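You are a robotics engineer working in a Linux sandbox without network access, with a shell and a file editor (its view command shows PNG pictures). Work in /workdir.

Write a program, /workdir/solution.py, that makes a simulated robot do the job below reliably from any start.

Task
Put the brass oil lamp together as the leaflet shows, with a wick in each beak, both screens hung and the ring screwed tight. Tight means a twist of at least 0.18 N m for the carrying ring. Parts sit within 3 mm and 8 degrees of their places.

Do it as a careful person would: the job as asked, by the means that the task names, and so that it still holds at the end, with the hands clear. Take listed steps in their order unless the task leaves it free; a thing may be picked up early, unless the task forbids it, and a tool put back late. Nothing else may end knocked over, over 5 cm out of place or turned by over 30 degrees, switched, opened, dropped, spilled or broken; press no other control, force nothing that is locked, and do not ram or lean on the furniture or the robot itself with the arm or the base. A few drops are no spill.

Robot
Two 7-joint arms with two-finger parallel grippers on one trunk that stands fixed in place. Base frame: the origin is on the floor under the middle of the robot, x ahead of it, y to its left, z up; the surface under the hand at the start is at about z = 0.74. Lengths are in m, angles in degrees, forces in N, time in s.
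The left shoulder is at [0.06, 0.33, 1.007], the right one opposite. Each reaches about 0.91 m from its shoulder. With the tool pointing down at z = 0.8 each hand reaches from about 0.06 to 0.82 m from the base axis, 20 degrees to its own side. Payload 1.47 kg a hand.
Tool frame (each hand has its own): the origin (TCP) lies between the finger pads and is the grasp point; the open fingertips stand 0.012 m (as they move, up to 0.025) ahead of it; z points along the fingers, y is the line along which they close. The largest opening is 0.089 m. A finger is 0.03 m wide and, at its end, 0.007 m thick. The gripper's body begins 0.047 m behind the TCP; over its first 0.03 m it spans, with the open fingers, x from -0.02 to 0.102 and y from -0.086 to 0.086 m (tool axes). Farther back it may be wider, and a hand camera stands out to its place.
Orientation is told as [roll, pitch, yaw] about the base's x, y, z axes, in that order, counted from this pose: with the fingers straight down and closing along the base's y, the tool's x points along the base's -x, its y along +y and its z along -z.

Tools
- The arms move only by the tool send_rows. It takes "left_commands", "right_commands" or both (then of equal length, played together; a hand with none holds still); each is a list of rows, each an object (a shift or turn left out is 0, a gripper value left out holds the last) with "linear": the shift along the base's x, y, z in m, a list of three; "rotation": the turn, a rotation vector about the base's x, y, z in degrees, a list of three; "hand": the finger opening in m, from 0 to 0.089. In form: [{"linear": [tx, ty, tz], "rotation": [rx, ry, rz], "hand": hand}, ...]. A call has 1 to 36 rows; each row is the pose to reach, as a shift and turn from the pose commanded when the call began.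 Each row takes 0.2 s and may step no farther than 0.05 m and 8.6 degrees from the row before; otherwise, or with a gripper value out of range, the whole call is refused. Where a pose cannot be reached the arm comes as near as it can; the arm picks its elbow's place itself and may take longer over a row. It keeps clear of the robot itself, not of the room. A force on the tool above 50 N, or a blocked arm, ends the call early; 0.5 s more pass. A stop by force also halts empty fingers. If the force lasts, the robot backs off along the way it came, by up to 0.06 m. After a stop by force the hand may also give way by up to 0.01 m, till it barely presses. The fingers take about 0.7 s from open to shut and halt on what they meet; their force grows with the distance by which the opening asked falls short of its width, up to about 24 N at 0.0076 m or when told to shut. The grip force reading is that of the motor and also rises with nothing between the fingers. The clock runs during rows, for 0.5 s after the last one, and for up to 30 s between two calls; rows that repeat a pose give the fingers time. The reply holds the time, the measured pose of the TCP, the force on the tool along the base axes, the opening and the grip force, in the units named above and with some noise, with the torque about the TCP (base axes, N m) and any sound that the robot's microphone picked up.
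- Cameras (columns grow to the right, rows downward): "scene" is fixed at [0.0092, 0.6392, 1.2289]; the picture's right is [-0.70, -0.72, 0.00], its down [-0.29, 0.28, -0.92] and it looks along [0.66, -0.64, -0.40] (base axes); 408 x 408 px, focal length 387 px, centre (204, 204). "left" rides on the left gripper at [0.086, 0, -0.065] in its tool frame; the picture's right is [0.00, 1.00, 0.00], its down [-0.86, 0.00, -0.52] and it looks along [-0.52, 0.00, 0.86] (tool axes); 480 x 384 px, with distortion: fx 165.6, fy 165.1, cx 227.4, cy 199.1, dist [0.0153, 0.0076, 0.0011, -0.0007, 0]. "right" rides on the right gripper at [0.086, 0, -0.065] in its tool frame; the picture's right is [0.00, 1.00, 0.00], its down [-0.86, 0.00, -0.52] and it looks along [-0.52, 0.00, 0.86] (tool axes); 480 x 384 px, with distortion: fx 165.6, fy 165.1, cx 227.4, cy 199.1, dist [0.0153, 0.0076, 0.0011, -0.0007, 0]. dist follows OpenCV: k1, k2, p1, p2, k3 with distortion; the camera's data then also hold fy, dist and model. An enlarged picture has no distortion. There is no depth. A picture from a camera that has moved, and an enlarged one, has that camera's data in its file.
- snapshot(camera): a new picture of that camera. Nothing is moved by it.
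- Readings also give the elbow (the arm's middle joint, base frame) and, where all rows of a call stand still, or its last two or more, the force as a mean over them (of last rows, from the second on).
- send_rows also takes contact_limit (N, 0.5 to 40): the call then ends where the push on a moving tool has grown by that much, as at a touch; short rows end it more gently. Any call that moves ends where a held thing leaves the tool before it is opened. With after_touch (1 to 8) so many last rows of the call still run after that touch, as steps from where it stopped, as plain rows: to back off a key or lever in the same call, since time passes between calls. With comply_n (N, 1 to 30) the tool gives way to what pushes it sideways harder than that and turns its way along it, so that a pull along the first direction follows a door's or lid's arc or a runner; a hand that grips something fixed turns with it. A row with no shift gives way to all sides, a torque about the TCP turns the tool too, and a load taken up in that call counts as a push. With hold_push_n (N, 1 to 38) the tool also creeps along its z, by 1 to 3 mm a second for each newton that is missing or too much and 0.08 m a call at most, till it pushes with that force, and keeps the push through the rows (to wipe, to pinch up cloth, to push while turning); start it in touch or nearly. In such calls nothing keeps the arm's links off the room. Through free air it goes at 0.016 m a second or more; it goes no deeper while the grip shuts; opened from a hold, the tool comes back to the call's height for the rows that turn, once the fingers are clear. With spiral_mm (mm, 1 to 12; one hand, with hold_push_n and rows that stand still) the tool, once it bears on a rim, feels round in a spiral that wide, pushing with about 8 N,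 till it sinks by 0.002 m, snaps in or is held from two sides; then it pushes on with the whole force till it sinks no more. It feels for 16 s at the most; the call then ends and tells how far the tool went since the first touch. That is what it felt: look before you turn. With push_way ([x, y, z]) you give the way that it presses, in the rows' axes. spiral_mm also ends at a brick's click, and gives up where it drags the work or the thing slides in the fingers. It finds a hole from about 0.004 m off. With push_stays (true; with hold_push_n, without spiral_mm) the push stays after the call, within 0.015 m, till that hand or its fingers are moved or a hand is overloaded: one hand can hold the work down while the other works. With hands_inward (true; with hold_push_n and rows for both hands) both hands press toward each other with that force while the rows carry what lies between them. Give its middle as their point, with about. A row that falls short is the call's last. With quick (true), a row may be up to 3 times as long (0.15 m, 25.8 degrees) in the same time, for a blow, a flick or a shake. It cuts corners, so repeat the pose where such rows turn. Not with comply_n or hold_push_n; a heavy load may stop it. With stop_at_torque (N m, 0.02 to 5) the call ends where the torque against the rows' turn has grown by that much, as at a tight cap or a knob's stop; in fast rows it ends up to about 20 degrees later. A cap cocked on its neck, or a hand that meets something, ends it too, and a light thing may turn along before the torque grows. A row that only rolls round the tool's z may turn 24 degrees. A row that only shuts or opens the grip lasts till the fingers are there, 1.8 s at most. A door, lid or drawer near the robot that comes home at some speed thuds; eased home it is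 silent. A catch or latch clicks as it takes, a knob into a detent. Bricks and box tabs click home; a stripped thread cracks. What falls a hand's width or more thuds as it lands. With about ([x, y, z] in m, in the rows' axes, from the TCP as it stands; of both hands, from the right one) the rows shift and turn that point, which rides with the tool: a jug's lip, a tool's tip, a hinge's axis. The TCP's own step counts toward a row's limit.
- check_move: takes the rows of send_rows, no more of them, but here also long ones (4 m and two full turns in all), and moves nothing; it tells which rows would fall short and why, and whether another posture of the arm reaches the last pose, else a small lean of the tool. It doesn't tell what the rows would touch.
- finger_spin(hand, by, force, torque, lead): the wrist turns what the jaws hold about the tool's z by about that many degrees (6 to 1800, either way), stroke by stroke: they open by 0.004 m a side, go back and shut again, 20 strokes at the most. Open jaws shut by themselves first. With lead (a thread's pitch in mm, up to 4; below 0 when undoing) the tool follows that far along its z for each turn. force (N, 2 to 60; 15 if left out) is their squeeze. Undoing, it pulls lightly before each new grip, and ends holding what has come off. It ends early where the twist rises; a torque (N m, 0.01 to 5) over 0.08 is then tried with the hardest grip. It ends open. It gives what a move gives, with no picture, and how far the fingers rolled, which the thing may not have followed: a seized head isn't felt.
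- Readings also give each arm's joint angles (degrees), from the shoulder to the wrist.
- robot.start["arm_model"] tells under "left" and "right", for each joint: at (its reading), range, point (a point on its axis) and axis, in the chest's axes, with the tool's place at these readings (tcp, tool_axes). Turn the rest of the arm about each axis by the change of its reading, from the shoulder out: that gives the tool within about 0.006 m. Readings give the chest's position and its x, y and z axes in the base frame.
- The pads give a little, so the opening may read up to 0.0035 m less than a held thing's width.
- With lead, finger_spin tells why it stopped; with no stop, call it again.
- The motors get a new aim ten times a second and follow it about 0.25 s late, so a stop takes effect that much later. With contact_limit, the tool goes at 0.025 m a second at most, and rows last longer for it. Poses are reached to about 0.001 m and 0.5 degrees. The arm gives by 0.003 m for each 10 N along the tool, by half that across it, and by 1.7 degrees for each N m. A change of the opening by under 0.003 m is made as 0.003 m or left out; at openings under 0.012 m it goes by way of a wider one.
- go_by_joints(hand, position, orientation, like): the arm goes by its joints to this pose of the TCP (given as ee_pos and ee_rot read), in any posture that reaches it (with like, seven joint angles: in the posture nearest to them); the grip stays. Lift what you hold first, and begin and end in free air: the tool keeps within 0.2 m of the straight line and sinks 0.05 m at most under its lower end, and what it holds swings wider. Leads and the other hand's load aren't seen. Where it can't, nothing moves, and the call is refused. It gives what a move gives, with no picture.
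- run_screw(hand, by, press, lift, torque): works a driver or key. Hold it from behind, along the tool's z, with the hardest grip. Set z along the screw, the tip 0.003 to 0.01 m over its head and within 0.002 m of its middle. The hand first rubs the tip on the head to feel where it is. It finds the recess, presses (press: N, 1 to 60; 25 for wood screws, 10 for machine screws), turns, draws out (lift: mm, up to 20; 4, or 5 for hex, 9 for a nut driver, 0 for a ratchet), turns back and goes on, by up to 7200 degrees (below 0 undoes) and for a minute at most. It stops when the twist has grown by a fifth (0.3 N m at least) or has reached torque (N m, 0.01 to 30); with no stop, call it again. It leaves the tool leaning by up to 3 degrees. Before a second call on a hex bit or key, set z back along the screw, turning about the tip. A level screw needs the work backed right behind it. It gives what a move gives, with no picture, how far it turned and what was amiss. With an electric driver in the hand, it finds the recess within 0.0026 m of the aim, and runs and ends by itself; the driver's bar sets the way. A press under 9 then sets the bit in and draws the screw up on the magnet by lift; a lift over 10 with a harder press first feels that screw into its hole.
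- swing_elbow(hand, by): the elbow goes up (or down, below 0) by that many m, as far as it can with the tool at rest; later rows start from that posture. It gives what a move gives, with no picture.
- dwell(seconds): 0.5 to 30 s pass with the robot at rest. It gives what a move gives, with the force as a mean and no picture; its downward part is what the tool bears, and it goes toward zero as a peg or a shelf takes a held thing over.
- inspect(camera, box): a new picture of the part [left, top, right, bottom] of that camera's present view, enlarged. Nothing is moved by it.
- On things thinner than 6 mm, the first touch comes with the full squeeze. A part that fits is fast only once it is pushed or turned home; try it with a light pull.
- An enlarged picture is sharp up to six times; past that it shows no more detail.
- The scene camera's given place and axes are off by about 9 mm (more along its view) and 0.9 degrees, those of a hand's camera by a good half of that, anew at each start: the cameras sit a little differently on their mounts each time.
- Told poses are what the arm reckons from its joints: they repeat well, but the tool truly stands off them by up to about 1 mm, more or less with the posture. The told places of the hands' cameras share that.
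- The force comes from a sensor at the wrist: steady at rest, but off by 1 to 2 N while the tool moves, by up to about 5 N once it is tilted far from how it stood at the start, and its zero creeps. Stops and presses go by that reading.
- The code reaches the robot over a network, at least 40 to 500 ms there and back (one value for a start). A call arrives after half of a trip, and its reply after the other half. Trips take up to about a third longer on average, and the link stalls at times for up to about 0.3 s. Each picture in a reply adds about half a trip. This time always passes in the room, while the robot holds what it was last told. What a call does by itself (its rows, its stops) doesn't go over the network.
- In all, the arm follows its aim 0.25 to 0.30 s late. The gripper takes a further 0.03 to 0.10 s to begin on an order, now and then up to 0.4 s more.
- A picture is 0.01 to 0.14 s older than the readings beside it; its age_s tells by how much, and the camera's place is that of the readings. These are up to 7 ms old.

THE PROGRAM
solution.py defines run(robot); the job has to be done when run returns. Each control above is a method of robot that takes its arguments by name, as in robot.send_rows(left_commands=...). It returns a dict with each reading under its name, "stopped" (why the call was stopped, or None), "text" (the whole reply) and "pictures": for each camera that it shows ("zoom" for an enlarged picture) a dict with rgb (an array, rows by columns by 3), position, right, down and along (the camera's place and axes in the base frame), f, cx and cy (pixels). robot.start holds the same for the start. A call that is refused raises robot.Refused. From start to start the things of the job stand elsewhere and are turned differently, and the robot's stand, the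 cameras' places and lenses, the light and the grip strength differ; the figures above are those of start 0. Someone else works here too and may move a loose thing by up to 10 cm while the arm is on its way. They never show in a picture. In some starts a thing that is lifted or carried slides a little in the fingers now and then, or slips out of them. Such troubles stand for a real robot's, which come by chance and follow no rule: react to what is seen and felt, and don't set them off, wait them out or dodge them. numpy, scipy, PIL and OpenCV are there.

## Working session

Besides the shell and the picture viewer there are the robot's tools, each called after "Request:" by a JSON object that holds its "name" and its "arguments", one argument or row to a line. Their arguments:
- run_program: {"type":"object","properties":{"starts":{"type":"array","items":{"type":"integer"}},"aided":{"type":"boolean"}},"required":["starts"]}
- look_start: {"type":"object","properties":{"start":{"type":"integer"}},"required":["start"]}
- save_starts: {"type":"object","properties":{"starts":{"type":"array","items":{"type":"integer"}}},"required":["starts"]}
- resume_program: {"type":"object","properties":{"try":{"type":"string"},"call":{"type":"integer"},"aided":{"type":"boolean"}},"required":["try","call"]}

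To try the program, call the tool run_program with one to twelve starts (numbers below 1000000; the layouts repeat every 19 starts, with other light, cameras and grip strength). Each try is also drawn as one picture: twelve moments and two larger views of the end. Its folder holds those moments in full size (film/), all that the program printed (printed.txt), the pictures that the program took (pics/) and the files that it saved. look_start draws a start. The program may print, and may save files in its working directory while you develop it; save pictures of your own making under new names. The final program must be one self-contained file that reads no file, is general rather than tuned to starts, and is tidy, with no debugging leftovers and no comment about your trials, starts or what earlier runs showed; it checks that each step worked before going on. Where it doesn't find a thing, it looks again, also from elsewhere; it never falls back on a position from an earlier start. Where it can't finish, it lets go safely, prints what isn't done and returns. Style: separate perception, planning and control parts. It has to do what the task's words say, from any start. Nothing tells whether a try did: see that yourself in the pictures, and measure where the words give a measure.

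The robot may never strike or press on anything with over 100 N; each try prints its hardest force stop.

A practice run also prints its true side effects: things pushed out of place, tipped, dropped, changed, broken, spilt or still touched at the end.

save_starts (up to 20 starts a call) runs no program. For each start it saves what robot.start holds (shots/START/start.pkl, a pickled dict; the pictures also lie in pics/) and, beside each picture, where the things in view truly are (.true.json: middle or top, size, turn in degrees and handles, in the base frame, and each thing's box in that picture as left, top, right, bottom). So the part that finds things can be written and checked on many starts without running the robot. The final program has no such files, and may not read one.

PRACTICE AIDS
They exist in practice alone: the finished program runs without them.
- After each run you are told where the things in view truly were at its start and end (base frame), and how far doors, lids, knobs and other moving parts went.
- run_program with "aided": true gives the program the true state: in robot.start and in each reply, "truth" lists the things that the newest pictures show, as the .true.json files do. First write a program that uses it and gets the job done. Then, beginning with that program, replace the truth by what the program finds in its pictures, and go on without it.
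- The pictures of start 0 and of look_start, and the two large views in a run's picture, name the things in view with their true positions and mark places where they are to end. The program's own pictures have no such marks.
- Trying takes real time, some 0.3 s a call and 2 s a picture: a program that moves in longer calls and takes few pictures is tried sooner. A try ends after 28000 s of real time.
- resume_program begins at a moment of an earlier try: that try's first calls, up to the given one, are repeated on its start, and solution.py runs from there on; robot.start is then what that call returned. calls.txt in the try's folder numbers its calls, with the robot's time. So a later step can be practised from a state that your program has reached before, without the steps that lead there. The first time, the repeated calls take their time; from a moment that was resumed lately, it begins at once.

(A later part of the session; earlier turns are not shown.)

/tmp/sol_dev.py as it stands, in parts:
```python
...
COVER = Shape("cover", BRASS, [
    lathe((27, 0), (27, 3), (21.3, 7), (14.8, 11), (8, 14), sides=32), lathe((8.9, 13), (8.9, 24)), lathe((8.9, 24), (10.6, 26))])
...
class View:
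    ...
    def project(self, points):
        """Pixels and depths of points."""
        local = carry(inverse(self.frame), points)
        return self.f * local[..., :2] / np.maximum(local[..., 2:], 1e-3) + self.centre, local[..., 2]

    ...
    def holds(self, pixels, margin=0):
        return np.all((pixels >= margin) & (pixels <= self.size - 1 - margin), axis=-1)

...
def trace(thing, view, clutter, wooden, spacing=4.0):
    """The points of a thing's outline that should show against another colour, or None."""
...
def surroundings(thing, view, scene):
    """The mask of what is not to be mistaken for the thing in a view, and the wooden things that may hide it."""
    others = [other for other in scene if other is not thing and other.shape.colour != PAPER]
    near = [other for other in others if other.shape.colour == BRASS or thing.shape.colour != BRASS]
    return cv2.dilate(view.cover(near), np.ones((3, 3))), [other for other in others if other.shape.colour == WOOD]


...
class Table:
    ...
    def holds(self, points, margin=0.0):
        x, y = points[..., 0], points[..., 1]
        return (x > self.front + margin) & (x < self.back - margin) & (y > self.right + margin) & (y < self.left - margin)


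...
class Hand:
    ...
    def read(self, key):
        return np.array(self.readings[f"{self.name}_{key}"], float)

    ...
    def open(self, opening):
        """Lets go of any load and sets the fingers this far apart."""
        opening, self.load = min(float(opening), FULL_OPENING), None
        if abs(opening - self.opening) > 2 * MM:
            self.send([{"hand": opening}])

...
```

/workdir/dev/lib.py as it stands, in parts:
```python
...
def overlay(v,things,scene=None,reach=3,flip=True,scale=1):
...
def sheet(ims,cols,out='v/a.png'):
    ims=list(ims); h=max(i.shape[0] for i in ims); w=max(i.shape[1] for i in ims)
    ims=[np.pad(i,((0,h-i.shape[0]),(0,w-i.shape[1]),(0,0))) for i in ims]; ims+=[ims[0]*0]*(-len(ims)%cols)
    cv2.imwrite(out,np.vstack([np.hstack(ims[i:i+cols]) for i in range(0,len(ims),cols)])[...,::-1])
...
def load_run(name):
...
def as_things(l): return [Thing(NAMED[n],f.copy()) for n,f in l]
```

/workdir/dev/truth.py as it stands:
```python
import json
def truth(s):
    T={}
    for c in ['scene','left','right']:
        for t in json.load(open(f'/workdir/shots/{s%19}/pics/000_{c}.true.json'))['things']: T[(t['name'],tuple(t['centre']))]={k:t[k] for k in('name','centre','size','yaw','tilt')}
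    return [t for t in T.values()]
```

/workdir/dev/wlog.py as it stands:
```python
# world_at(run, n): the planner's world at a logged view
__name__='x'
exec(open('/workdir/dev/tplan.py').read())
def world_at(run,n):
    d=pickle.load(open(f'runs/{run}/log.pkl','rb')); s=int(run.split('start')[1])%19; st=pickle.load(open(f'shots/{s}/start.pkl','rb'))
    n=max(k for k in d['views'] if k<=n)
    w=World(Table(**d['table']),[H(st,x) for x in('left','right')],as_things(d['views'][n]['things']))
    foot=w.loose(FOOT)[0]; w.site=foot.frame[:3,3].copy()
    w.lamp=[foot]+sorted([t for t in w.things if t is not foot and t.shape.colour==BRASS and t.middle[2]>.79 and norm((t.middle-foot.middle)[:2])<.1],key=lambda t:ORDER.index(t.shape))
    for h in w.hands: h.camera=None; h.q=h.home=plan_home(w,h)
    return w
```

```bash
cd /workdir && cat src/c_vision.py
```

```text
# ======================================================================================
# Perception: pictures, outlines and pose fitting
# ======================================================================================

FREE = np.array([1, 1, 1, 3, 3, 3.0])
UPRIGHT = np.array([1, 1, 0.05 * MM, 0.03 * DEG, 0.03 * DEG, 3])
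MOUNT_PLAY = np.array([6 * MM, 6 * MM, 10 * MM] + [0.8 * DEG] * 3)
ARM_PLAY = np.array([1.5 * MM] * 3 + [0.15 * DEG] * 3)


@dataclass(eq=False)
class Thing:
    """A shape at a pose. `give` says how far a fit may take it: three shifts and three turns, along `axes`.

    It is not `certain` while it is being handled; `rest` is then the pose in which it lay.
    """
    shape: Shape
    frame: np.ndarray
    give: np.ndarray = field(default_factory=FREE.copy)
    axes: np.ndarray = field(default_factory=lambda: np.eye(3))
    support: float = 0.0
    seen: int = 0
    certain: bool = True
    rest: np.ndarray = None

    @property
    def middle(self):
        return carry(self.frame, self.shape.middle)

    @property
    def cloud(self):
        return np.c_[carry(self.frame, self.shape.cloud[:, :3]), self.shape.cloud[:, 3]]


@dataclass(eq=False)
class Camera:
    """A hand's camera: where the robot says it rides, what fits add to that, and the table's colour in it."""
    told: np.ndarray
    lens: tuple
    size: np.ndarray
    correction: np.ndarray = field(default_factory=pose)
    play: np.ndarray = field(default_factory=MOUNT_PLAY.copy)
    table_colour: np.ndarray = None

    @classmethod
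    def of(cls, picture, tool):
        return cls(inverse(tool) @ picture_pose(picture), (picture["f"], picture["cx"], picture["cy"]),
                   np.array(picture["rgb"].shape[1::-1]))

    def window(self, tool, points):
        """The part of the camera's field, of the same format, that shows the points from this tool pose."""
        local = carry(inverse(tool @ self.told @ self.correction), points)
        pixels = np.clip(self.lens[0] * local[:, :2] / np.maximum(local[:, 2:], 0.01) + self.lens[1:], 0, self.size)
        low, high = pixels.min(axis=0), pixels.max(axis=0)
        size = self.size / 96 * np.clip(np.ceil(96 * np.max((high - low) / self.size)), 16, 96)
        corner = np.clip((low + high - size) // 2, 0, self.size - size)
        return np.r_[corner, corner + size]


def picture_pose(picture):
    axes = np.array([picture["right"], picture["down"], picture["along"]], float).T
    return pose(picture["position"], Rotation.from_matrix(axes).as_matrix())


def ramp(values, low, high):
    return np.clip((values - low) / (high - low), 0, 1)


class View:
    """Enlarged pictures from one place of a hand's camera, joined. `blinds` are the hands, as boxes."""

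    def __init__(self, pictures, camera, blinds):
        self.camera, self.blinds = camera, blinds
        self.told, self.f = picture_pose(pictures[0]), pictures[0]["f"]
        centres = np.array([(picture["cx"], picture["cy"]) for picture in pictures]) - 0.5
        self.centre = centres.max(axis=0)
        self.size = (self.centre - centres.min(axis=0) + pictures[0]["rgb"].shape[1::-1]).astype(int)
        self.rgb = np.zeros((*self.size[::-1], 3), np.uint8)
        for picture, centre in zip(pictures, centres):
            shift = np.c_[np.eye(2), self.centre - centre]
            cv2.warpAffine(picture["rgb"], shift, self.size.tolist(), self.rgb, borderMode=cv2.BORDER_TRANSPARENT)

    @property
    def frame(self):
        return self.told @ self.camera.correction

    def loosen(self):
        """Gives the view a camera of its own, which a fit may shift by what the two arms disagree."""
        self.told, self.camera = self.frame, replace(self.camera, correction=np.eye(4), play=ARM_PLAY)
        return self.camera

    def project(self, points):
        """Pixels and depths of points."""
        local = carry(inverse(self.frame), points)
        return self.f * local[..., :2] / np.maximum(local[..., 2:], 1e-3) + self.centre, local[..., 2]

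    def meet(self, pixels, heights):
        """Where the rays through pixels reach these heights."""
        frame = self.frame
        rays = np.c_[(np.atleast_2d(pixels) - self.centre) / self.f, np.ones(len(np.atleast_2d(pixels)))] @ frame[:3, :3].T
        return frame[:3, 3] + rays * ((heights - frame[2, 3]) / np.minimum(rays[:, 2], -1e-3))[:, None]

    def holds(self, pixels, margin=0):
        return np.all((pixels >= margin) & (pixels <= self.size - 1 - margin), axis=-1)

    @cached_property
    def colours(self):
        """For each material: how much each pixel looks like it (0 to 1), and a channel that steps at its edges."""
        rgb = cv2.GaussianBlur(self.rgb.astype(np.float32), (0, 0), 0.7)
        red, green, blue = cv2.split(rgb / self.camera.table_colour.astype(np.float32))
        yellow, ruddy = (green - blue) / (green + 0.12), (red - green) / (green + 0.12)
        glint = np.maximum(ramp(rgb[..., 0], 240, 252) * ramp(rgb[..., 1], 228, 248), ramp(green, 1.38, 1.52))
        wood = ramp(ruddy - 0.55 * yellow, 0.05, 0.13) * ramp(yellow, -0.08, -0.02)
        brass = np.maximum(ramp(yellow, 0.14, 0.34) * (1 - wood), glint)
        paper = ramp(-yellow, 0.03, 0.09) * ramp(yellow, -0.3, -0.22) * ramp(green, 0.3, 0.45)
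        board = ramp(-abs(yellow - 0.02), -0.11, -0.06) * ramp(-abs(ruddy), -0.08, -0.04) * ramp(green, 0.3, 0.45)
        return {BRASS: (brass, np.maximum(green - blue + 0.35 * (green - red), 0.45 * glint)), WOOD: (wood, wood),
                PAPER: (paper, paper), BOARD: (board, board)}

    @cached_property
    def detail(self):
        """How sharply the colour changes at each pixel."""
        logs = np.log(cv2.GaussianBlur(self.rgb.astype(np.float32), (0, 0), 0.8) + 20)
        return np.minimum(cv2.morphologyEx(logs, cv2.MORPH_GRADIENT, np.ones((3, 3))).mean(axis=2), 0.25)

    def hulls(self, shape, frame):
        """The pixels of a shape's vertices, and for each piece in view the vertices on its outline."""
        pixels, depths = self.project(carry(frame, shape.vertices))
        low, high = np.minimum.reduceat(pixels, shape.ends[:-1]), np.maximum.reduceat(pixels, shape.ends[:-1])
        shown = np.all((high > 0) & (low < self.size), axis=1) & (np.minimum.reduceat(depths, shape.ends[:-1]) > 0.02)
        flat = pixels.astype(np.float32)
        return pixels, {i: shape.ends[i] + cv2.convexHull(flat[shape.ends[i]:shape.ends[i + 1]], returnPoints=False)[:, 0]
                        for i in np.flatnonzero(shown)}

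    def may_show(self, thing):
        pixel, depth = self.project(thing.middle)
        reach = thing.shape.radius
        return depth > -reach and (depth < 2 * reach or self.holds(pixel, -2 * self.f * reach / depth))

    def cover(self, things):
        """The mask of the pixels that the things cover."""
        mask = np.zeros(self.size[::-1], np.uint8)
        for thing in things:
            if self.may_show(thing):
                paint(mask, *self.hulls(thing.shape, thing.frame))
        return mask

    def hidden(self, points, things=()):
        """Which points a hand or one of the wooden things hides."""
        poses, halves = merged([self.blinds] + [(thing.frame @ thing.shape.boxes[0], thing.shape.boxes[1] - MM) for thing in things])
        eye = self.frame[:3, 3]
        origins = np.einsum("bi,bij->bj", eye - poses[:, :3, 3], poses[:, :3, :3])
        rates = 1 / (np.einsum("ni,bij->nbj", points - eye, poses[:, :3, :3]) + 1e-12)
        near, far = (-halves - origins) * rates, (halves - origins) * rates
        enter, leave = np.minimum(near, far).max(axis=2), np.maximum(near, far).min(axis=2)
        return np.any((enter < leave) & (enter < 1) & (enter > 0), axis=1)


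def paint(mask, pixels, hulls):
    for hull in hulls.values():
        cv2.fillConvexPoly(mask, np.round(np.clip(pixels[hull], -2e4, 2e4) * 8).astype(np.int32), 1, shift=3)


def lookup(image, pixels, interpolation=cv2.INTER_LINEAR):
    pixels = np.asarray(pixels, np.float32)
    grid = pixels.reshape(len(pixels), -1, 2)
    found = cv2.remap(image, grid, None, interpolation, borderMode=cv2.BORDER_REPLICATE)
    return found.reshape(pixels.shape[:-1] + image.shape[2:])


@dataclass
class Edges:
    """Points of an outline: where they are, their pixels and outward directions, and what the picture says."""
    points: np.ndarray
    pixels: np.ndarray
    normals: np.ndarray
    between: np.ndarray
    offsets: np.ndarray = None
    weights: np.ndarray = None


def trace(thing, view, clutter, wooden, spacing=4.0):
    """The points of a thing's outline that should show against another colour, or None."""
    if not view.may_show(thing):
        return None
    pixels, hulls = view.hulls(thing.shape, thing.frame)
    own = [hull for i, hull in hulls.items() if i < len(thing.shape.pieces)]
    if not own:
        return None
    a, b = np.concatenate(own), np.concatenate([np.roll(hull, -1) for hull in own])
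    lengths = norm(pixels[b] - pixels[a])
    run = np.cumsum(lengths)
    stations = np.arange(spacing / 2, run[-1], spacing)
    k = np.searchsorted(run, stations)
    a, b, share = a[k], b[k], (1 - (run[k] - stations) / lengths[k])[:, None]
    vertices = carry(thing.frame, thing.shape.vertices)
    points = vertices[a] * (1 - share) + vertices[b] * share
    spots, normals = view.project(points)[0], unit(pixels[b] - pixels[a])[:, ::-1] * (1, -1)
    keep = np.flatnonzero(view.holds(spots, 5))
    if len(keep) == 0:
        return None
    mask = clutter.copy()
    paint(mask, pixels, hulls)
    probes = spots[keep, None] + normals[keep, None] * np.array([2.0, 4.0])[:, None]
    keep = keep[~lookup(mask, probes, cv2.INTER_NEAREST).any(axis=1)]
    if len(keep):
        keep = keep[~view.hidden(points[keep], wooden)]
    if len(keep) < 4:
        return None
    return Edges(points[keep], spots[keep], normals[keep], np.c_[a, b, share][keep])


def seek(edges, view, colour, reach):
    """Finds, along each outline point's normal, where the colour ends. `reach` is in pixels."""
    likeness, channel = view.colours[colour]
    steps = np.arange(-np.ceil(reach) - 3, np.ceil(reach) + 4)
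    across = edges.normals[:, ::-1] * (1, -1)
    line = edges.pixels[:, None] + edges.normals[:, None] * steps[:, None]
    likeness = sum(lookup(likeness, line + side * across[:, None]) for side in (-0.7, 0.7)) / 2
    channel = sum(lookup(channel, line + side * across[:, None]) for side in (-0.7, 0.7)) / 2
    contrast = (likeness[:, 1:-5] + likeness[:, 2:-4] - likeness[:, 4:-2] - likeness[:, 5:-1]) / 2
    best = np.argmax(contrast * (1 - 0.5 * (steps[3:-3] / (reach + 1)) ** 2), axis=1)
    rows = np.arange(len(best))
    window = best[:, None] + np.arange(6)
    slopes = np.maximum(-np.diff(channel, axis=1), 0)[rows[:, None], window] ** 2 + 1e-9
    edges.offsets = (slopes * (steps[window] + 0.5)).sum(axis=1) / slopes.sum(axis=1)
    edges.weights = ramp(contrast[rows, best], 0.15, 0.5)
    return edges


def leverage(edges, view):
    """Pixels along the normal that each outline point moves for each metre along x, y and z."""
    frame = view.frame
    local = carry(inverse(frame), edges.points)
    rates = np.c_[edges.normals, -np.sum(edges.normals * local[:, :2], axis=1) / local[:, 2]]
    return (view.f * rates / local[:, 2:]) @ frame[:3, :3].T


def surroundings(thing, view, scene):
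    """The mask of what is not to be mistaken for the thing in a view, and the wooden things that may hide it."""
    others = [other for other in scene if other is not thing and other.shape.colour != PAPER]
    near = [other for other in others if other.shape.colour == BRASS or thing.shape.colour != BRASS]
    return cv2.dilate(view.cover(near), np.ones((3, 3))), [other for other in others if other.shape.colour == WOOD]


def fit(things, views, scene, reaches=(6, 4, 2, 1.5, 1), cameras=()):
    """Moves the things (and the given cameras) until their outlines meet the edges in the views.

    `reaches` are the search widths in mm, one for each round. Afterwards each thing's `support` is
    the share of its outline that lies on an edge, and `seen` the number of points that count.
    """
    size = 6 * (len(things) + len(cameras))
    pairs = [(i, view, surroundings(thing, view, scene)) for i, thing in enumerate(things)
             for view in views if view.may_show(thing)]
    anchors = [thing.frame for thing in things]
    springs = [np.kron(np.eye(2), thing.axes) / thing.give for thing in things] + [np.diag(1 / c.play) for c in cameras]
    stiffness = block_diag(*[spring @ spring.T for spring in springs])
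    damping = np.diag(np.tile([1 / (5 * MM)] * 3 + [1 / (6 * DEG)] * 3, size // 6) ** 2)
    for reach in (*reaches, None):
        blocks, hits = [], np.zeros((len(things), 2))
        for i, view, around_it in pairs:
            edges = trace(things[i], view, *around_it)
            if edges is None:
                continue
            per_mm = view.f * MM / np.median(view.project(edges.points)[1])
            width = max((reach or 1) * per_mm, 2.5)
            seek(edges, view, things[i].shape.colour, width)
            hits[i] += np.sum(edges.weights * (abs(edges.offsets) < max(1.5, 0.7 * per_mm))), len(edges.weights)
            rates = leverage(edges, view)
            columns, rows = list(range(6 * i, 6 * i + 6)), [rates, np.cross(edges.points - things[i].middle, rates)]
            if view.camera in cameras:
                first = 6 * (len(things) + cameras.index(view.camera))
                turn, eye = view.frame[:3, :3], view.frame[:3, 3]
                columns += range(first, first + 6)
                rows += [-rates @ turn, -np.cross(edges.points - eye, rates) @ turn]
            blocks.append((columns, np.hstack(rows), edges, width, max(0.8, 0.25 * per_mm)))
        if reach is None:
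            break
        pulls = [np.r_[carry(a, t.shape.middle) - t.middle, turn_between(t.frame, a)] for t, a in zip(things, anchors)]
        pulls += [-np.r_[c.correction[:3, 3], turn_between(np.eye(4), c.correction)] for c in cameras]
        step = np.zeros(size)
        for narrowing in (0.7, 0.45, 0.3):
            normal, right = stiffness + damping, stiffness @ np.concatenate(pulls)
            for columns, rows, edges, width, noise in blocks:
                misses = (edges.offsets - rows @ step[columns]) / max(narrowing * width, noise)
                weighted = rows * (edges.weights / (1 + misses ** 2) ** 2 / (2 * noise) ** 2)[:, None]
                normal[np.ix_(columns, columns)] += weighted.T @ rows
                right[columns] += weighted.T @ edges.offsets
            step = np.linalg.solve(normal, right)
        step = step.reshape(-1, 6)
        for thing, move in zip(things, step):
            thing.frame = twist(move, thing.middle) @ thing.frame
        for camera, move in zip(cameras, step[len(things):]):
            camera.correction = camera.correction @ twist(move)
    for thing, (good, count) in zip(things, hits):
        thing.support, thing.seen = good / max(count, 1), int(count)
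```

```bash
cd /workdir && cat src/c_vision_find.py; cat dev/lib.py
```

```text
# ======================================================================================
# Perception: finding the table and the things on it
# ======================================================================================

TABLE_TOP = 0.74


@dataclass
class Table:
    """The table's edges. Walls stand at its back and at its right."""
    front: float
    back: float
    right: float
    left: float
    top: float = TABLE_TOP

    def holds(self, points, margin=0.0):
        x, y = points[..., 0], points[..., 1]
        return (x > self.front + margin) & (x < self.back - margin) & (y > self.right + margin) & (y < self.left - margin)


def level_grid(xs, ys, height=TABLE_TOP):
    return np.stack(np.broadcast_arrays(xs[:, None], ys, height), axis=-1)


def sample(view, image, points):
    """An image's values where points show, and which points are in the view."""
    pixels, depths = view.project(points.reshape(-1, 3))
    pixels = pixels.reshape(-1, points.shape[-2], 2)
    shown = view.holds(pixels) & (depths.reshape(pixels.shape[:2]) > 0)
    return lookup(image, pixels).reshape(points.shape[:-1] + image.shape[2:]), shown.reshape(points.shape[:-1])


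def vote(views, colour, points):
    """How much points look like a material, as the mean over the views that show them."""
    samples = [sample(view, view.colours[colour][0], points) for view in views]
    return sum(values * shown for values, shown in samples) / np.maximum(sum(shown for _, shown in samples), 1)


def learn_table_colour(view):
    """Takes the commonest colour on the table under the camera as that camera's white."""
    eye = view.frame[:3, 3]
    colours, shown = sample(view, view.rgb, level_grid(np.linspace(0.42, 0.62, 40), eye[1] + np.linspace(-0.22, 0.22, 80)))
    colours = colours[shown] + 1.0
    view.camera.table_colour = np.median(colours / colours[:, 1:2], axis=0) * np.median(colours[:, 1])


def find_table(views):
    """The table's edges, where its colour ends in the wide views."""
    xs, ys = np.arange(0.05, 1.3, 0.004), np.arange(-1.0, 0.9, 0.004)
    samples = [sample(view, view.colours[BOARD][0], level_grid(xs, ys)) for view in views]
    board = cv2.morphologyEx(np.max([values * shown for values, shown in samples], axis=0), cv2.MORPH_CLOSE, np.ones((7, 7)))

    def ends(places, profile, inside):
        off = places[profile < 0.5]
        return off[off < inside].max(initial=places[0]), off[off > inside].min(initial=places[-1])

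    front, back = ends(xs, np.percentile(board[:, (ys > -0.15) & (ys < 0.4)], 70, axis=1), 0.55)
    right, left = ends(ys, np.percentile(board[(xs > front + 0.02) & (xs < front + 0.42)], 80, axis=0), 0.0)
    return Table(front, back, right, left)


def find_leaflet(views, table):
    """The leaflet: paper along a leaning face, with bare table before it and beside it."""
    along = np.linspace(-0.2, 0.2, 15)
    face = np.array([(0.5 * z, y, z) for y in along for z in (0.006, 0.015, 0.05)]
                    + [(0.5 * z, y, z) for y in (-0.205, 0.205) for z in np.linspace(0.01, 0.12, 8)])
    bare = np.array([(x, y, 0) for y in along for x in (-0.005, -0.014)]
                    + [(x, y, 0) for y in (-0.22, 0.22) for x in np.linspace(-0.01, 0.03, 6)])
    best = pose((table.back - 0.28, table.right + 0.4, table.top))
    for spans, counts in (((0.14, 0.24, 0.4), (15, 15, 15)), ((0.025, 0.05, 0.07), (9, 5, 9)),
                          ((0.006, 0.18, 0.015), (5, 45, 5)), ((0.005, 0.012, 0.012), (7, 7, 7))):
        steps = itertools.product(*(np.linspace(-span, span, count) for span, count in zip(spans, counts)))
        trials = best @ np.array([pose((x, y, 0)) @ spin(Z, yaw) for x, y, yaw in steps])
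        scores = sum(vote(views, colour, points @ np.swapaxes(trials[:, :3, :3], 1, 2) + trials[:, None, :3, 3]).mean(axis=1)
                     for colour, points in ((PAPER, face), (BOARD, bare)))
        best = trials[np.argmax(scores)]
    return Thing(LEAFLET, best)


@dataclass
class Patch:
    """A patch of one colour that no known thing explains, in a window of a view."""
    view: View
    corner: np.ndarray
    mask: np.ndarray
    visible: np.ndarray
    centre: np.ndarray
    place: np.ndarray
    area: float


def behind_leaflet(place, scene):
    local = [carry(inverse(thing.frame), place) for thing in scene if thing.shape is LEAFLET]
    return any(x > 0 and abs(y) < 0.215 for x, y, _ in local)


def find_patches(view, colour, scene, table):
    """The unexplained patches of a colour on the table; their areas are in square metres."""
    known = [thing for thing in scene if thing.shape.colour != WOOD or colour == WOOD]
    margin = 2 * int(1.5 + view.f * MM / (view.frame[2, 3] - table.top)) + 1
    visible = cv2.dilate(view.cover(known), np.ones((margin, margin))) == 0
    steps = np.meshgrid(np.arange(0, view.size[0], 4), np.arange(0, view.size[1], 4))
    over = table.holds(view.meet(np.dstack(steps).reshape(-1, 2), table.top), 0.01 if colour == WOOD else -0.03)
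    visible &= over.reshape(steps[0].shape).repeat(4, 0).repeat(4, 1)[:view.size[1], :view.size[0]]
    mask = ((view.colours[colour][0] > 0.5) & visible).astype(np.uint8)
    _, labels, stats, centres = cv2.connectedComponentsWithStats(cv2.morphologyEx(mask, cv2.MORPH_OPEN, np.ones((2, 2))))
    patches = []
    for label, ((left, top, width, height, count), centre) in enumerate(zip(stats, centres)):
        place = view.meet(centre, table.top + 0.012)[0]
        area = count * (view.project(place)[1] / view.f) ** 2
        if label and count > 25 and area > 70 * MM * MM and not behind_leaflet(place, scene):
            pad = max(width, height) // 2 + 6
            corner = np.maximum((left - pad, top - pad), 0)
            window = np.s_[corner[1]:top + height + pad, corner[0]:left + width + pad]
            patches.append(Patch(view, corner, labels[window] == label, visible[window], centre, place, area))
    return patches


@cache
def resting_poses(shape, fallen):
    """The poses in which a shape may lie on a level top, with its middle over the origin."""
    rests = shape.rests
    if fallen and shape is not PLATE:
        turns = np.arange(0, 360 / shape.order, 45) if shape.order else [0]
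        rests = [(tilt, turn) for tilt in range(20, 181, 20) for turn in turns]
    frames = []
    for tilt, turn in rests:
        span = 360 if tilt % 180 else 360 / shape.order if shape.order else 1
        for yaw in np.arange(0, span, 15 if tilt else 7.5):
            frame = spin(Z, yaw * DEG) @ spin(Y, tilt * DEG) @ spin(Z, turn * DEG)
            frames.append(pose(-np.r_[carry(frame, shape.middle)[:2], carry(frame, shape.vertices)[:, 2].min()]) @ frame)
    return frames


def match_patch(patch, shape, frames, table):
    """Puts the shape behind the patch in each of the poses: (overlap, pose) for those that are near it."""
    view, matches, area = patch.view, [], patch.mask.sum()
    for frame in frames:
        height = table.top + carry(frame, shape.core.mean(axis=0) * (1, 1, 0.6))[2]
        aim = view.meet(patch.centre, height)[0]
        frame = pose((*aim[:2], table.top)) @ frame
        for last in (False, True):
            mask = np.zeros(patch.mask.shape, np.uint8)
            pixels, hulls = view.hulls(shape, frame)
            paint(mask, pixels - patch.corner, {i: hull for i, hull in hulls.items() if i < len(shape.pieces)})
            moments = cv2.moments(mask & patch.visible, True)
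            if not 0.55 < moments["m00"] / area < 2.0:
                break
            if last:
                shared = np.count_nonzero(mask & patch.mask)
                matches.append((shared / (moments["m00"] + area - shared), frame))
            else:
                centre = np.array([moments["m10"], moments["m01"]]) / moments["m00"] + patch.corner
                frame = pose(aim - view.meet(centre, height)[0]) @ frame
    return [match for match in matches if match[0] > 0.45]


def fill(views, shape, frames):
    """How much of a shape's inside has its colour in the views, for each pose."""
    points = shape.core @ np.swapaxes(frames[:, :3, :3], 1, 2) + frames[:, None, :3, 3]
    return vote(views, shape.colour, points).mean(axis=1)


def guesses(shape, views, scene, table, fallen=False):
    """Poses of a shape that would explain patches in the views, the likeliest first, and their scores."""
    frames, matches, overlaps = resting_poses(shape, fallen), [], []
    outlines = [ConvexHull(carry(frame, shape.vertices)[:, axes]).volume
                for frame in frames[::len(frames) // 8 + 1] for axes in ((0, 1), (1, 2))]
    for view in views:
        for patch in find_patches(view, shape.colour, scene, table):
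            if not 0.3 * min(outlines) < patch.area < 2.2 * max(outlines):
                continue
            for overlap, frame in match_patch(patch, shape, frames, table):
                ray = view.frame[:3, 3] - frame[:3, 3]
                lifts = (0, 0.01) if frame[2, 2] < 0.99 else (0,)
                matches += [pose(ray * lift / ray[2]) @ frame for lift in lifts]
                overlaps += [overlap] * len(lifts)
    if not matches:
        return np.empty((0, 4, 4)), np.empty(0)
    matches = np.array(matches)
    scores = np.array(overlaps) * fill(views, shape, matches) ** 2
    order = np.argsort(-scores)
    return matches[order], scores[order]


def lying(shape, frame):
    """A thing on the table; an upright one is kept upright and on it."""
    return Thing(shape, frame, UPRIGHT if frame[2, 2] > 0.9999 else np.array([0.01] * 3 + [0.4] * 3))


def over_table(thing):
    """How high a thing's lowest point is over the table."""
    return carry(thing.frame, thing.shape.vertices)[:, 2].min() - TABLE_TOP


def merit(thing, views):
    """How well a fitted thing agrees with the views, up to 1. One that would be sunk in the table or afloat has none."""
    resting = -6 * MM < over_table(thing) < 35 * MM
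    return resting * thing.support * fill(views, thing.shape, thing.frame[None])[0] * min(thing.seen / 30, 1)


def find_shape(shape, count, views, scene, table, fallen=False):
    """Up to `count` things of a shape that the scene doesn't hold yet, the best matches first."""
    outline = PLATE if shape is SCREEN else shape
    frames, matches = guesses(outline, views, scene, table, fallen)[0], []
    for _ in range(count + 5):
        if len(frames) == 0 or sum(score > 0.65 for score, _ in matches) >= count:
            break
        middles = frames[:, :3, :3] @ outline.middle + frames[:, :3, 3]
        near = norm((middles - middles[0])[:, :2]) < 0.012
        rivals, trials = frames[near], []
        while len(rivals) and len(trials) < (12 if fallen else 4):
            trials.append(lying(outline, rivals[0]))
            apart = turn_between(rivals[0], rivals) if outline.order else rivals[:, :3, 2] - rivals[0, :3, 2]
            rivals = rivals[norm(apart) > 30 * DEG]
        shown = [view for view in views if view.may_show(trials[0])]
        for trial in trials:
            fit([trial], shown, scene + [match for _, match in matches if norm(match.middle - trial.middle) > outline.radius],
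                (7, 5, 4, 3, 2, 1.5, 1))
        best = max(trials, key=lambda trial: merit(trial, shown))
        if merit(best, shown) > 0.4:
            matches.append((merit(best, shown), best))
            near |= norm((middles - best.middle)[:, :2]) < 0.6 * outline.radius
        frames = frames[~near]
    found = []
    for _, best in sorted(matches, key=lambda match: -match[0]):
        if len(found) < count and not any(overlap(best, other) for other in scene + found):
            found.append(hooked(best, [view for view in views if view.may_show(best)], scene + found) if shape is SCREEN else best)
    return found


def find_rest(shape, views, scene, table):
    """The thing of this shape that near views show, or None. It counts as fallen only if that fits clearly better."""
    usual, fallen = (next(iter(find_shape(shape, 1, views, scene, table, fallen)), None) for fallen in (False, True))
    if not (usual and fallen):
        return usual or fallen
    eased = replace(usual, give=np.r_[FREE[:3], usual.give[3:]])
    fit([eased], views, scene, (2, 1.5, 1, 1))
    alike = eased.frame[:3, 2] @ fallen.frame[:3, 2]
    alike = abs(alike) if shape in (BEAD, DISH) else alike
    return fallen if merit(fallen, views) > merit(eased, views) + (0.15 if alike > 0.93 else 0.05) else usual


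def overlap(thing, other):
    """Whether two things would share much of their room."""
    if norm(thing.middle - other.middle) > thing.shape.radius + other.shape.radius or other.shape.colour != thing.shape.colour:
        return False
    return np.mean(cKDTree(other.cloud[:, :3]).query(thing.cloud[:, :3])[0] < 3 * MM) > 0.4


def rosette_match(view, frame):
    """How well the face of a screen in this pose shows the engraved rosette (a correlation, up to 1)."""
    y, z = np.meshgrid(*[np.arange(-18, 18.1, 0.5)] * 2)
    radius = np.hypot(y, z)
    petals = norm(np.dstack([y, z])[:, :, None] - circle(9.2, 8))
    engraved = (radius < 3) | (abs(radius - 15.5) < 0.5) | (abs(petals - 2.9) < 0.4).any(axis=2)
    colours, shown = sample(view, view.rgb, carry(frame, MM * np.dstack([0 * y, y, z - 2.5])))
    if shown.mean() < 0.95:
        return 0.0
    fine = [cv2.GaussianBlur(image, (0, 0), 1.2) - cv2.GaussianBlur(image, (0, 0), 7)
            for image in (np.log(colours.sum(axis=2) + 30.0).astype(np.float32), -engraved.astype(np.float32))]
    return cv2.matchTemplate(fine[0], fine[1][2:-2, 2:-2], cv2.TM_CCOEFF_NORMED).max()


def hook_match(view, frame):
    """How much detail a view shows along the edges of the hook of a screen in this pose."""
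    edges = np.vstack([np.linspace(a, b, 6)[1:] for piece in SCREEN.pieces[1:] for a, b in itertools.combinations(piece, 2)
                       if np.count_nonzero(a - b) == 1 and min(a[0], b[0]) < -3 * MM])
    values, shown = sample(view, view.detail, carry(frame, edges))
    return np.mean((values - np.median(sample(view, view.detail, carry(frame, PLATE.core))[0])) * shown)


def hooked(plate, views, scene):
    """The screen with this plate, turned so that its rosette and its hook lie where the views show them."""
    trials = [lying(SCREEN, plate.frame @ twist(np.r_[0, 0, 0, np.pi * axis], PLATE.middle)) for axis in (0 * X, X, Y, Z)]
    scores = []
    for trial in trials:
        fit([trial], views, scene, (2, 1.5, 1))
        facing = [unit(view.frame[:3, 3] - trial.middle) @ trial.frame[:3, 0] for view in views]
        rosette = max([rosette_match(view, trial.frame) for view, f in zip(views, facing) if f > 0.3], default=0)
        hook = sorted(hook_match(view, trial.frame) for view, f in zip(views, facing) if f < -0.2)[-3:]
        sunk = over_table(trial) < -4 * MM
        scores.append(trial.support + 2 * ramp(rosette, 0.4, 0.9) + 3 * sum(hook) / max(len(hook), 1) - sunk)
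    return trials[np.argmax(scores)]


def calibrate(views, scene, table):
    """Finds how the cameras truly sit on the hands, from the large things that several views show."""
    things = []
    for shape in (FOOT, DISH, FONT, STAND, REST, COVER, ARM):
        frames, scores = guesses(shape, views, scene + things, table)
        if len(frames) and scores[0] > 0.25:
            things.append(lying(shape, frames[0]))
    cameras = list(dict.fromkeys(view.camera for view in views))
    fit(things, views, scene + things, (20, 16, 12, 9, 6, 4, 3, 2, 1.5), cameras)


def find_things(wanted, views, scene, table):
    """As many of the wanted shapes as the views show, beside the things of the scene."""
    found = []
    for fallen in (False, False, True):
        for shape in STOCK:
            count = wanted.count(shape) - sum(thing.shape is shape for thing in found)
            if count and not (fallen and (shape.colour == WOOD or shape in (FOOT, SCREEN))):
                found += find_shape(shape, count, views, scene + found, table, fallen)
    return found
import pickle,re,time,sys,glob,os
os.chdir('/workdir')
for f in sorted(glob.glob('src/*.py')): exec(compile(open(f).read(),f,'exec'))
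np.set_printoptions(precision=2,suppress=True,linewidth=200)
exec(open('dev/truth.py').read())
def survey(s):
    L=pickle.load(open(f'runs/01{3+(s>9)}_start{s}/log.pkl','rb')); cams={e['hand']:Camera.of(e['pic'],e['tool']) for e in L[:2]}
    B=hand_boxes(.089); bl=lambda e:(e['tool']@B[0][:-2],B[1][:-2]+MM)
    W=[View([e['pic']],cams[e['hand']],bl(e)) for e in L[:2]]
    for v in W: learn_table_colour(v)
    return W,[View([a['pic'],b['pic']],cams[a['hand']],bl(a)) for a,b in zip(L[2::2],L[3::2])],cams
def overlay(v,things,scene=None,reach=3,flip=True,scale=1):
    im=cv2.resize(v.rgb,None,fx=scale,fy=scale,interpolation=cv2.INTER_CUBIC)
    for t in things:
        e=trace(t,v,*surroundings(t,v,scene or things),spacing=3)
        if e is None: continue
        seek(e,v,t.shape.colour,reach)
        for p,o,w in zip(e.pixels,e.offsets,e.weights):
            q=np.round((p+.5)*scale-.5).astype(int); im[q[1]:q[1]+scale,q[0]:q[0]+scale]=(0,255,0) if w>.5 and abs(o)<1.5 else (255,0,255)
    return im[::-1,::-1] if flip else im
def wire(v,th,K=1,im=None):
    im=cv2.resize(v.rgb,None,fx=K,fy=K,interpolation=cv2.INTER_CUBIC) if im is None else im
    for t in th:
        if not v.may_show(t): continue
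        px,hs=v.hulls(t.shape,t.frame); px=(px+.5)*K-.5
        for h in hs.values(): cv2.polylines(im,[np.round(np.clip(px[h],-1e4,1e4)*8).astype(np.int32)],True,(0,255,255),1,cv2.LINE_AA,3)
    return im
def sheet(ims,cols,out='v/a.png'):
    ims=list(ims); h=max(i.shape[0] for i in ims); w=max(i.shape[1] for i in ims)
    ims=[np.pad(i,((0,h-i.shape[0]),(0,w-i.shape[1]),(0,0))) for i in ims]; ims+=[ims[0]*0]*(-len(ims)%cols)
    cv2.imwrite(out,np.vstack([np.hstack(ims[i:i+cols]) for i in range(0,len(ims),cols)])[...,::-1])
def crop(v,P,half,size=240,th=()):
    px,d=v.project(np.array(P)); r=half*v.f/d; k=size/2/r
    import copy; u=copy.copy(v); u.f=v.f*k; u.centre=(v.centre-px)*k+size/2; u.size=np.array([size,size])
    u.rgb=cv2.warpAffine(v.rgb,np.array([[k,0,size/2-k*px[0]],[0,k,size/2-k*px[1]]]),(size,size),flags=cv2.INTER_CUBIC)
    return wire(u,th)[::-1,::-1]
KIND={'lamp foot':FOOT,'lamp baluster':BALUSTER,'drip dish':DISH,'brass bead':BEAD,'oil font':FONT,'wick holder':WICK,'domed cover':COVER,'screen arm':ARM,'wick stand':STAND,'screen rest':REST,'carrying ring':RING,'lamp screen':SCREEN}
def tilt_of(t): return np.degrees(np.arccos(np.clip(t.frame[2,2],-1,1)))
NAMED={s.name:s for s in (*STOCK,LEAFLET)}
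def saved(s):
    W,V,cams=survey(s); d=pickle.load(open(f'dev/scene{s}.pkl','rb'))
    for h,c in cams.items(): c.correction=d['corr'][h]
    return V,[Thing(NAMED[n],f) for n,f in d['things']],Table(**d['table'])
NAMED[UNSEEN.name]=UNSEEN
def load_run(name):
    import copy
    d=pickle.load(open(f'runs/{name}/log.pkl','rb')); cams={}
    def view(n,shared=False):
        e=d['views'][n]; v=View.__new__(View); v.rgb=cv2.imdecode(e['rgb'],1); v.told,v.f,v.centre,v.size,v.blinds=(e[k] for k in('told','f','centre','size','blinds'))
        c=Camera(**copy.deepcopy(e['camera'])); last=[x for x in d['views'].values() if x['hand']==e['hand']][-1]['camera']
        if c.table_colour is None: c.table_colour=last['table_colour']
        v.camera=cams.setdefault(e['hand'],Camera(**copy.deepcopy(last))) if shared else c; v.hand=e['hand']; v.truth=e['truth']; v.n=n; v.tool=e['tool']; return v
    return d,view,cams
def as_things(l): return [Thing(NAMED[n],f.copy()) for n,f in l]
```

```bash
cd /workdir && export OMP_NUM_THREADS=1 OPENBLAS_NUM_THREADS=1 && cat > /tmp/t2.py <<'EOF'
exec(open('/workdir/dev/wlog.py').read())
d,view,cams=load_run('027_start23')
w=world_at('027_start23',294)
V=[view(n) for n in d['views'] if 268<n<=294]
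w.things=as_things(d['views'][296]['things'])
cov=[t for t in w.things if t.shape is COVER][0]
ims=[]
for v in V:
    e=trace(cov,v,*surroundings(cov,v,w.things))
    if v.holds(v.project(cov.middle)[0]):
        print(v.n, e and len(e.pixels))
        im=overlay(v,[cov],w.things,flip=False,scale=3); p=(v.project(cov.middle)[0]*3).astype(int)
        im=np.pad(im,((200,200),(200,200),(0,0)))[p[1]:p[1]+400,p[0]:p[0]+400]; ims.append(im[::-1,::-1])
sheet(ims,3)
EOF
python3 /tmp/t2.py
```

```text
271 24
```

View /workdir/v/a.png

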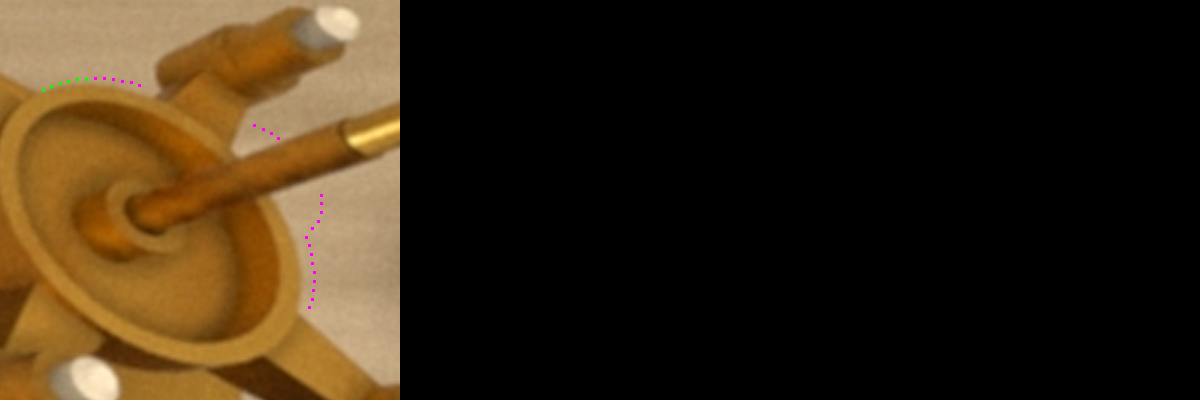

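```bash
cd /workdir && cat src/b_shapes.py | sed -n 1,110p; ls runs | grep -E "^02[1-7]"
```

```text
# ======================================================================================
# The things on the table, as unions of convex pieces (sizes in mm)
# ======================================================================================

BRASS, WOOD, PAPER, BOARD = "brass", "wood", "paper", "board"
CORNERS = np.array(list(itertools.product((-1, 1), repeat=3)))


def circle(radius, sides):
    angles = np.arange(sides) * 2 * np.pi / sides
    return radius * np.c_[np.cos(angles), np.sin(angles)]


def lathe(*profile, sides=24, at=(0, 0, 0)):
    """A convex turned piece, from the (radius, height) points of its profile."""
    return MM * (np.vstack([np.c_[circle(r, sides), np.full(sides, z)] for r, z in profile]) + at)


def block(xs, ys, zs):
    return MM * np.array(list(itertools.product(xs, ys, zs)), float)


def around(pieces, count):
    """The pieces, repeated evenly about the z axis."""
    return [carry(spin(Z, 2 * np.pi * i / count), piece) for i in range(count) for piece in pieces]


def hoop(height, section, sides=18):
    """An upright ring of straight pieces, from the (radius, y) points of its section."""
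    ends = [[(r * c, y, height + r * s) for r, y in section] for c, s in circle(1, sides)]
    return [MM * np.array(ends[i - 1] + ends[i]) for i in range(sides)]


class Shape:
    """Convex pieces of one colour, and pieces of other colours that only hide them or stand in the way.

    `order` is how often it repeats about its z axis (0 if it is round). `rests` are the ways in which it
    is usually found: its tilts and its turns about its own axis, in degrees.
    """

    def __init__(self, name, colour, pieces, others=(), order=0, rests=((0, 0),), grain=2.5 * MM):
        self.name, self.colour, self.order, self.rests, self.grain = name, colour, order, rests, grain
        self.pieces, self.others = list(pieces), list(others)
        self.vertices = np.vstack(self.pieces + self.others)
        self.ends = np.cumsum([0] + [len(piece) for piece in self.pieces + self.others])
        self.middle = (self.vertices.min(axis=0) + self.vertices.max(axis=0)) / 2
        self.radius = norm(self.vertices - self.middle).max()
        self.height = self.vertices[:, 2].max()

    @cached_property
    def core(self):
        """Points well inside the coloured pieces."""
        random, count = np.random.default_rng(0), max(60 // len(self.pieces), 2)
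        return np.vstack([0.75 * (piece[random.integers(len(piece), size=count)] - piece.mean(axis=0)) + piece.mean(axis=0)
                          for piece in self.pieces])

    @cached_property
    def cloud(self):
        """Small spheres (x, y, z, radius) spread over the surface."""
        points = []
        for piece in self.pieces + self.others:
            for a, b, c in piece[ConvexHull(piece, qhull_options="QJ").simplices]:
                count = int(max(norm(a - b), norm(b - c), norm(c - a)) / self.grain * 1.3) + 1
                i, j = np.triu_indices(count + 1)
                points.append(a + np.outer(i, b - c) / count + np.outer(j, c - a) / count)
        points = np.vstack(points)
        keep = np.unique(np.round(points / self.grain), axis=0, return_index=True)[1]
        return np.c_[points[keep], np.full(len(keep), self.grain / 4)]

    @cached_property
    def boxes(self):
        """The pieces' bounding boxes: their poses and half sizes."""
        spans = np.array([(piece.min(axis=0), piece.max(axis=0)) for piece in self.pieces])
        return np.array([pose(span.mean(axis=0)) for span in spans]), (spans[:, 1] - spans[:, 0]) / 2


def joined(name, members):
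    """One shape from (shape, pose) pairs."""
    return Shape(name, BRASS, [carry(at, piece) for shape, at in members for piece in shape.pieces],
                 [carry(at, piece) for shape, at in members for piece in shape.others], int(any(shape.order for shape, _ in members)))


FOOT = Shape("foot", BRASS, [
    lathe((61.7, 0), (61.7, 5), (32, 14), sides=48), lathe((32, 14), (20.4, 22), sides=32), lathe((20.4, 22), (12, 30)),
    lathe((12, 30), (10.4, 35)), lathe((10.4, 35), (13.6, 40)),
    *(lathe((3.4, z), (3.4, z + 31), sides=16) for z in range(40, 195, 31)),
    lathe((2.7, 195), (2.7, 207.4), (1.7, 209), sides=16)])
BALUSTER = Shape("baluster", BRASS, [
    lathe((12.6, 0), (10.4, 3)), lathe((10.4, 3), (15.2, 8), (16.7, 12), (14, 18), (8.4, 27)),
    lathe((8.4, 27), (9.1, 32)), lathe((9.1, 32), (12, 38))])
DISH = Shape("drip dish", BRASS, [
    *around([lathe((0, 0), (0, 4), (20, 0), (40, 3), (59.8, 9.2), sides=48)[np.arange(240) % 48 < 7]], 8),
    lathe((9, 4), (9, 18)), lathe((9, 18), (11, 20))])
BEAD = Shape("bead", BRASS, [lathe((9.9, 0), (12, 4), (13.2, 8), (13.2, 12), (12, 16), (9.9, 20))])
FONT = Shape("oil font", BRASS, [
    lathe((13.8, 0), (13.8, 6)), lathe((13, 4), (21.6, 10), (25.5, 16), (27, 22), (27, 30), sides=32),
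    *around([np.vstack([block([22], (-7.2, 7.2), (10.5, 27)), block([44], (-4.4, 4.4), (16, 27))]),
             lathe((7.8, 14), (7.8, 30), at=(50, 0, 0))], 4)], order=4)
WICK = Shape("wick holder", BRASS, [
    lathe((3.9, 0), (3.9, 12), sides=16), lathe((7.5, 11.6), (7.5, 13.4), sides=16), lathe((5.9, 12), (5.9, 25.4), sides=16)],
    [lathe((3.5, 25.4), (3.7, 32), (2, 34), sides=12)], rests=((0, 0), (97, 0)))
COVER = Shape("cover", BRASS, [
    lathe((27, 0), (27, 3), (21.3, 7), (14.8, 11), (8, 14), sides=32), lathe((8.9, 13), (8.9, 24)), lathe((8.9, 24), (10.6, 26))])
ARM = Shape("screen arm", BRASS, [
    lathe((10.4, 0), (10.4, 22)),
    *around([block((9, 70), (-2.8, 2.8), (3.4, 10.3)), block((68.7, 79.3), (-7.3, 7.3), (0, 14))], 2)], order=2)
PLATE = Shape("screen", BRASS, [MM * np.array([(x, 25.2 * y, 34 * z) for z, y in circle(1, 10) for x in (-1.9, 0)])],
              order=2, rests=[(tilt, turn) for tilt in (45, 67, 90) for turn in range(-75, 91, 25)])
SCREEN = Shape("screen", BRASS, [
021_start4
021_start5
021_start7
021_start9
022_start10
022_start18
022_start6
022_start8
023_start11
023_start12
023_start13
023_start14
024_start15
024_start16
025_start0
025_start17
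026_start1
026_start4
026_start6
026_start9
027_start20
027_start23
027_start25
027_start28
027_start31
027_start37
```

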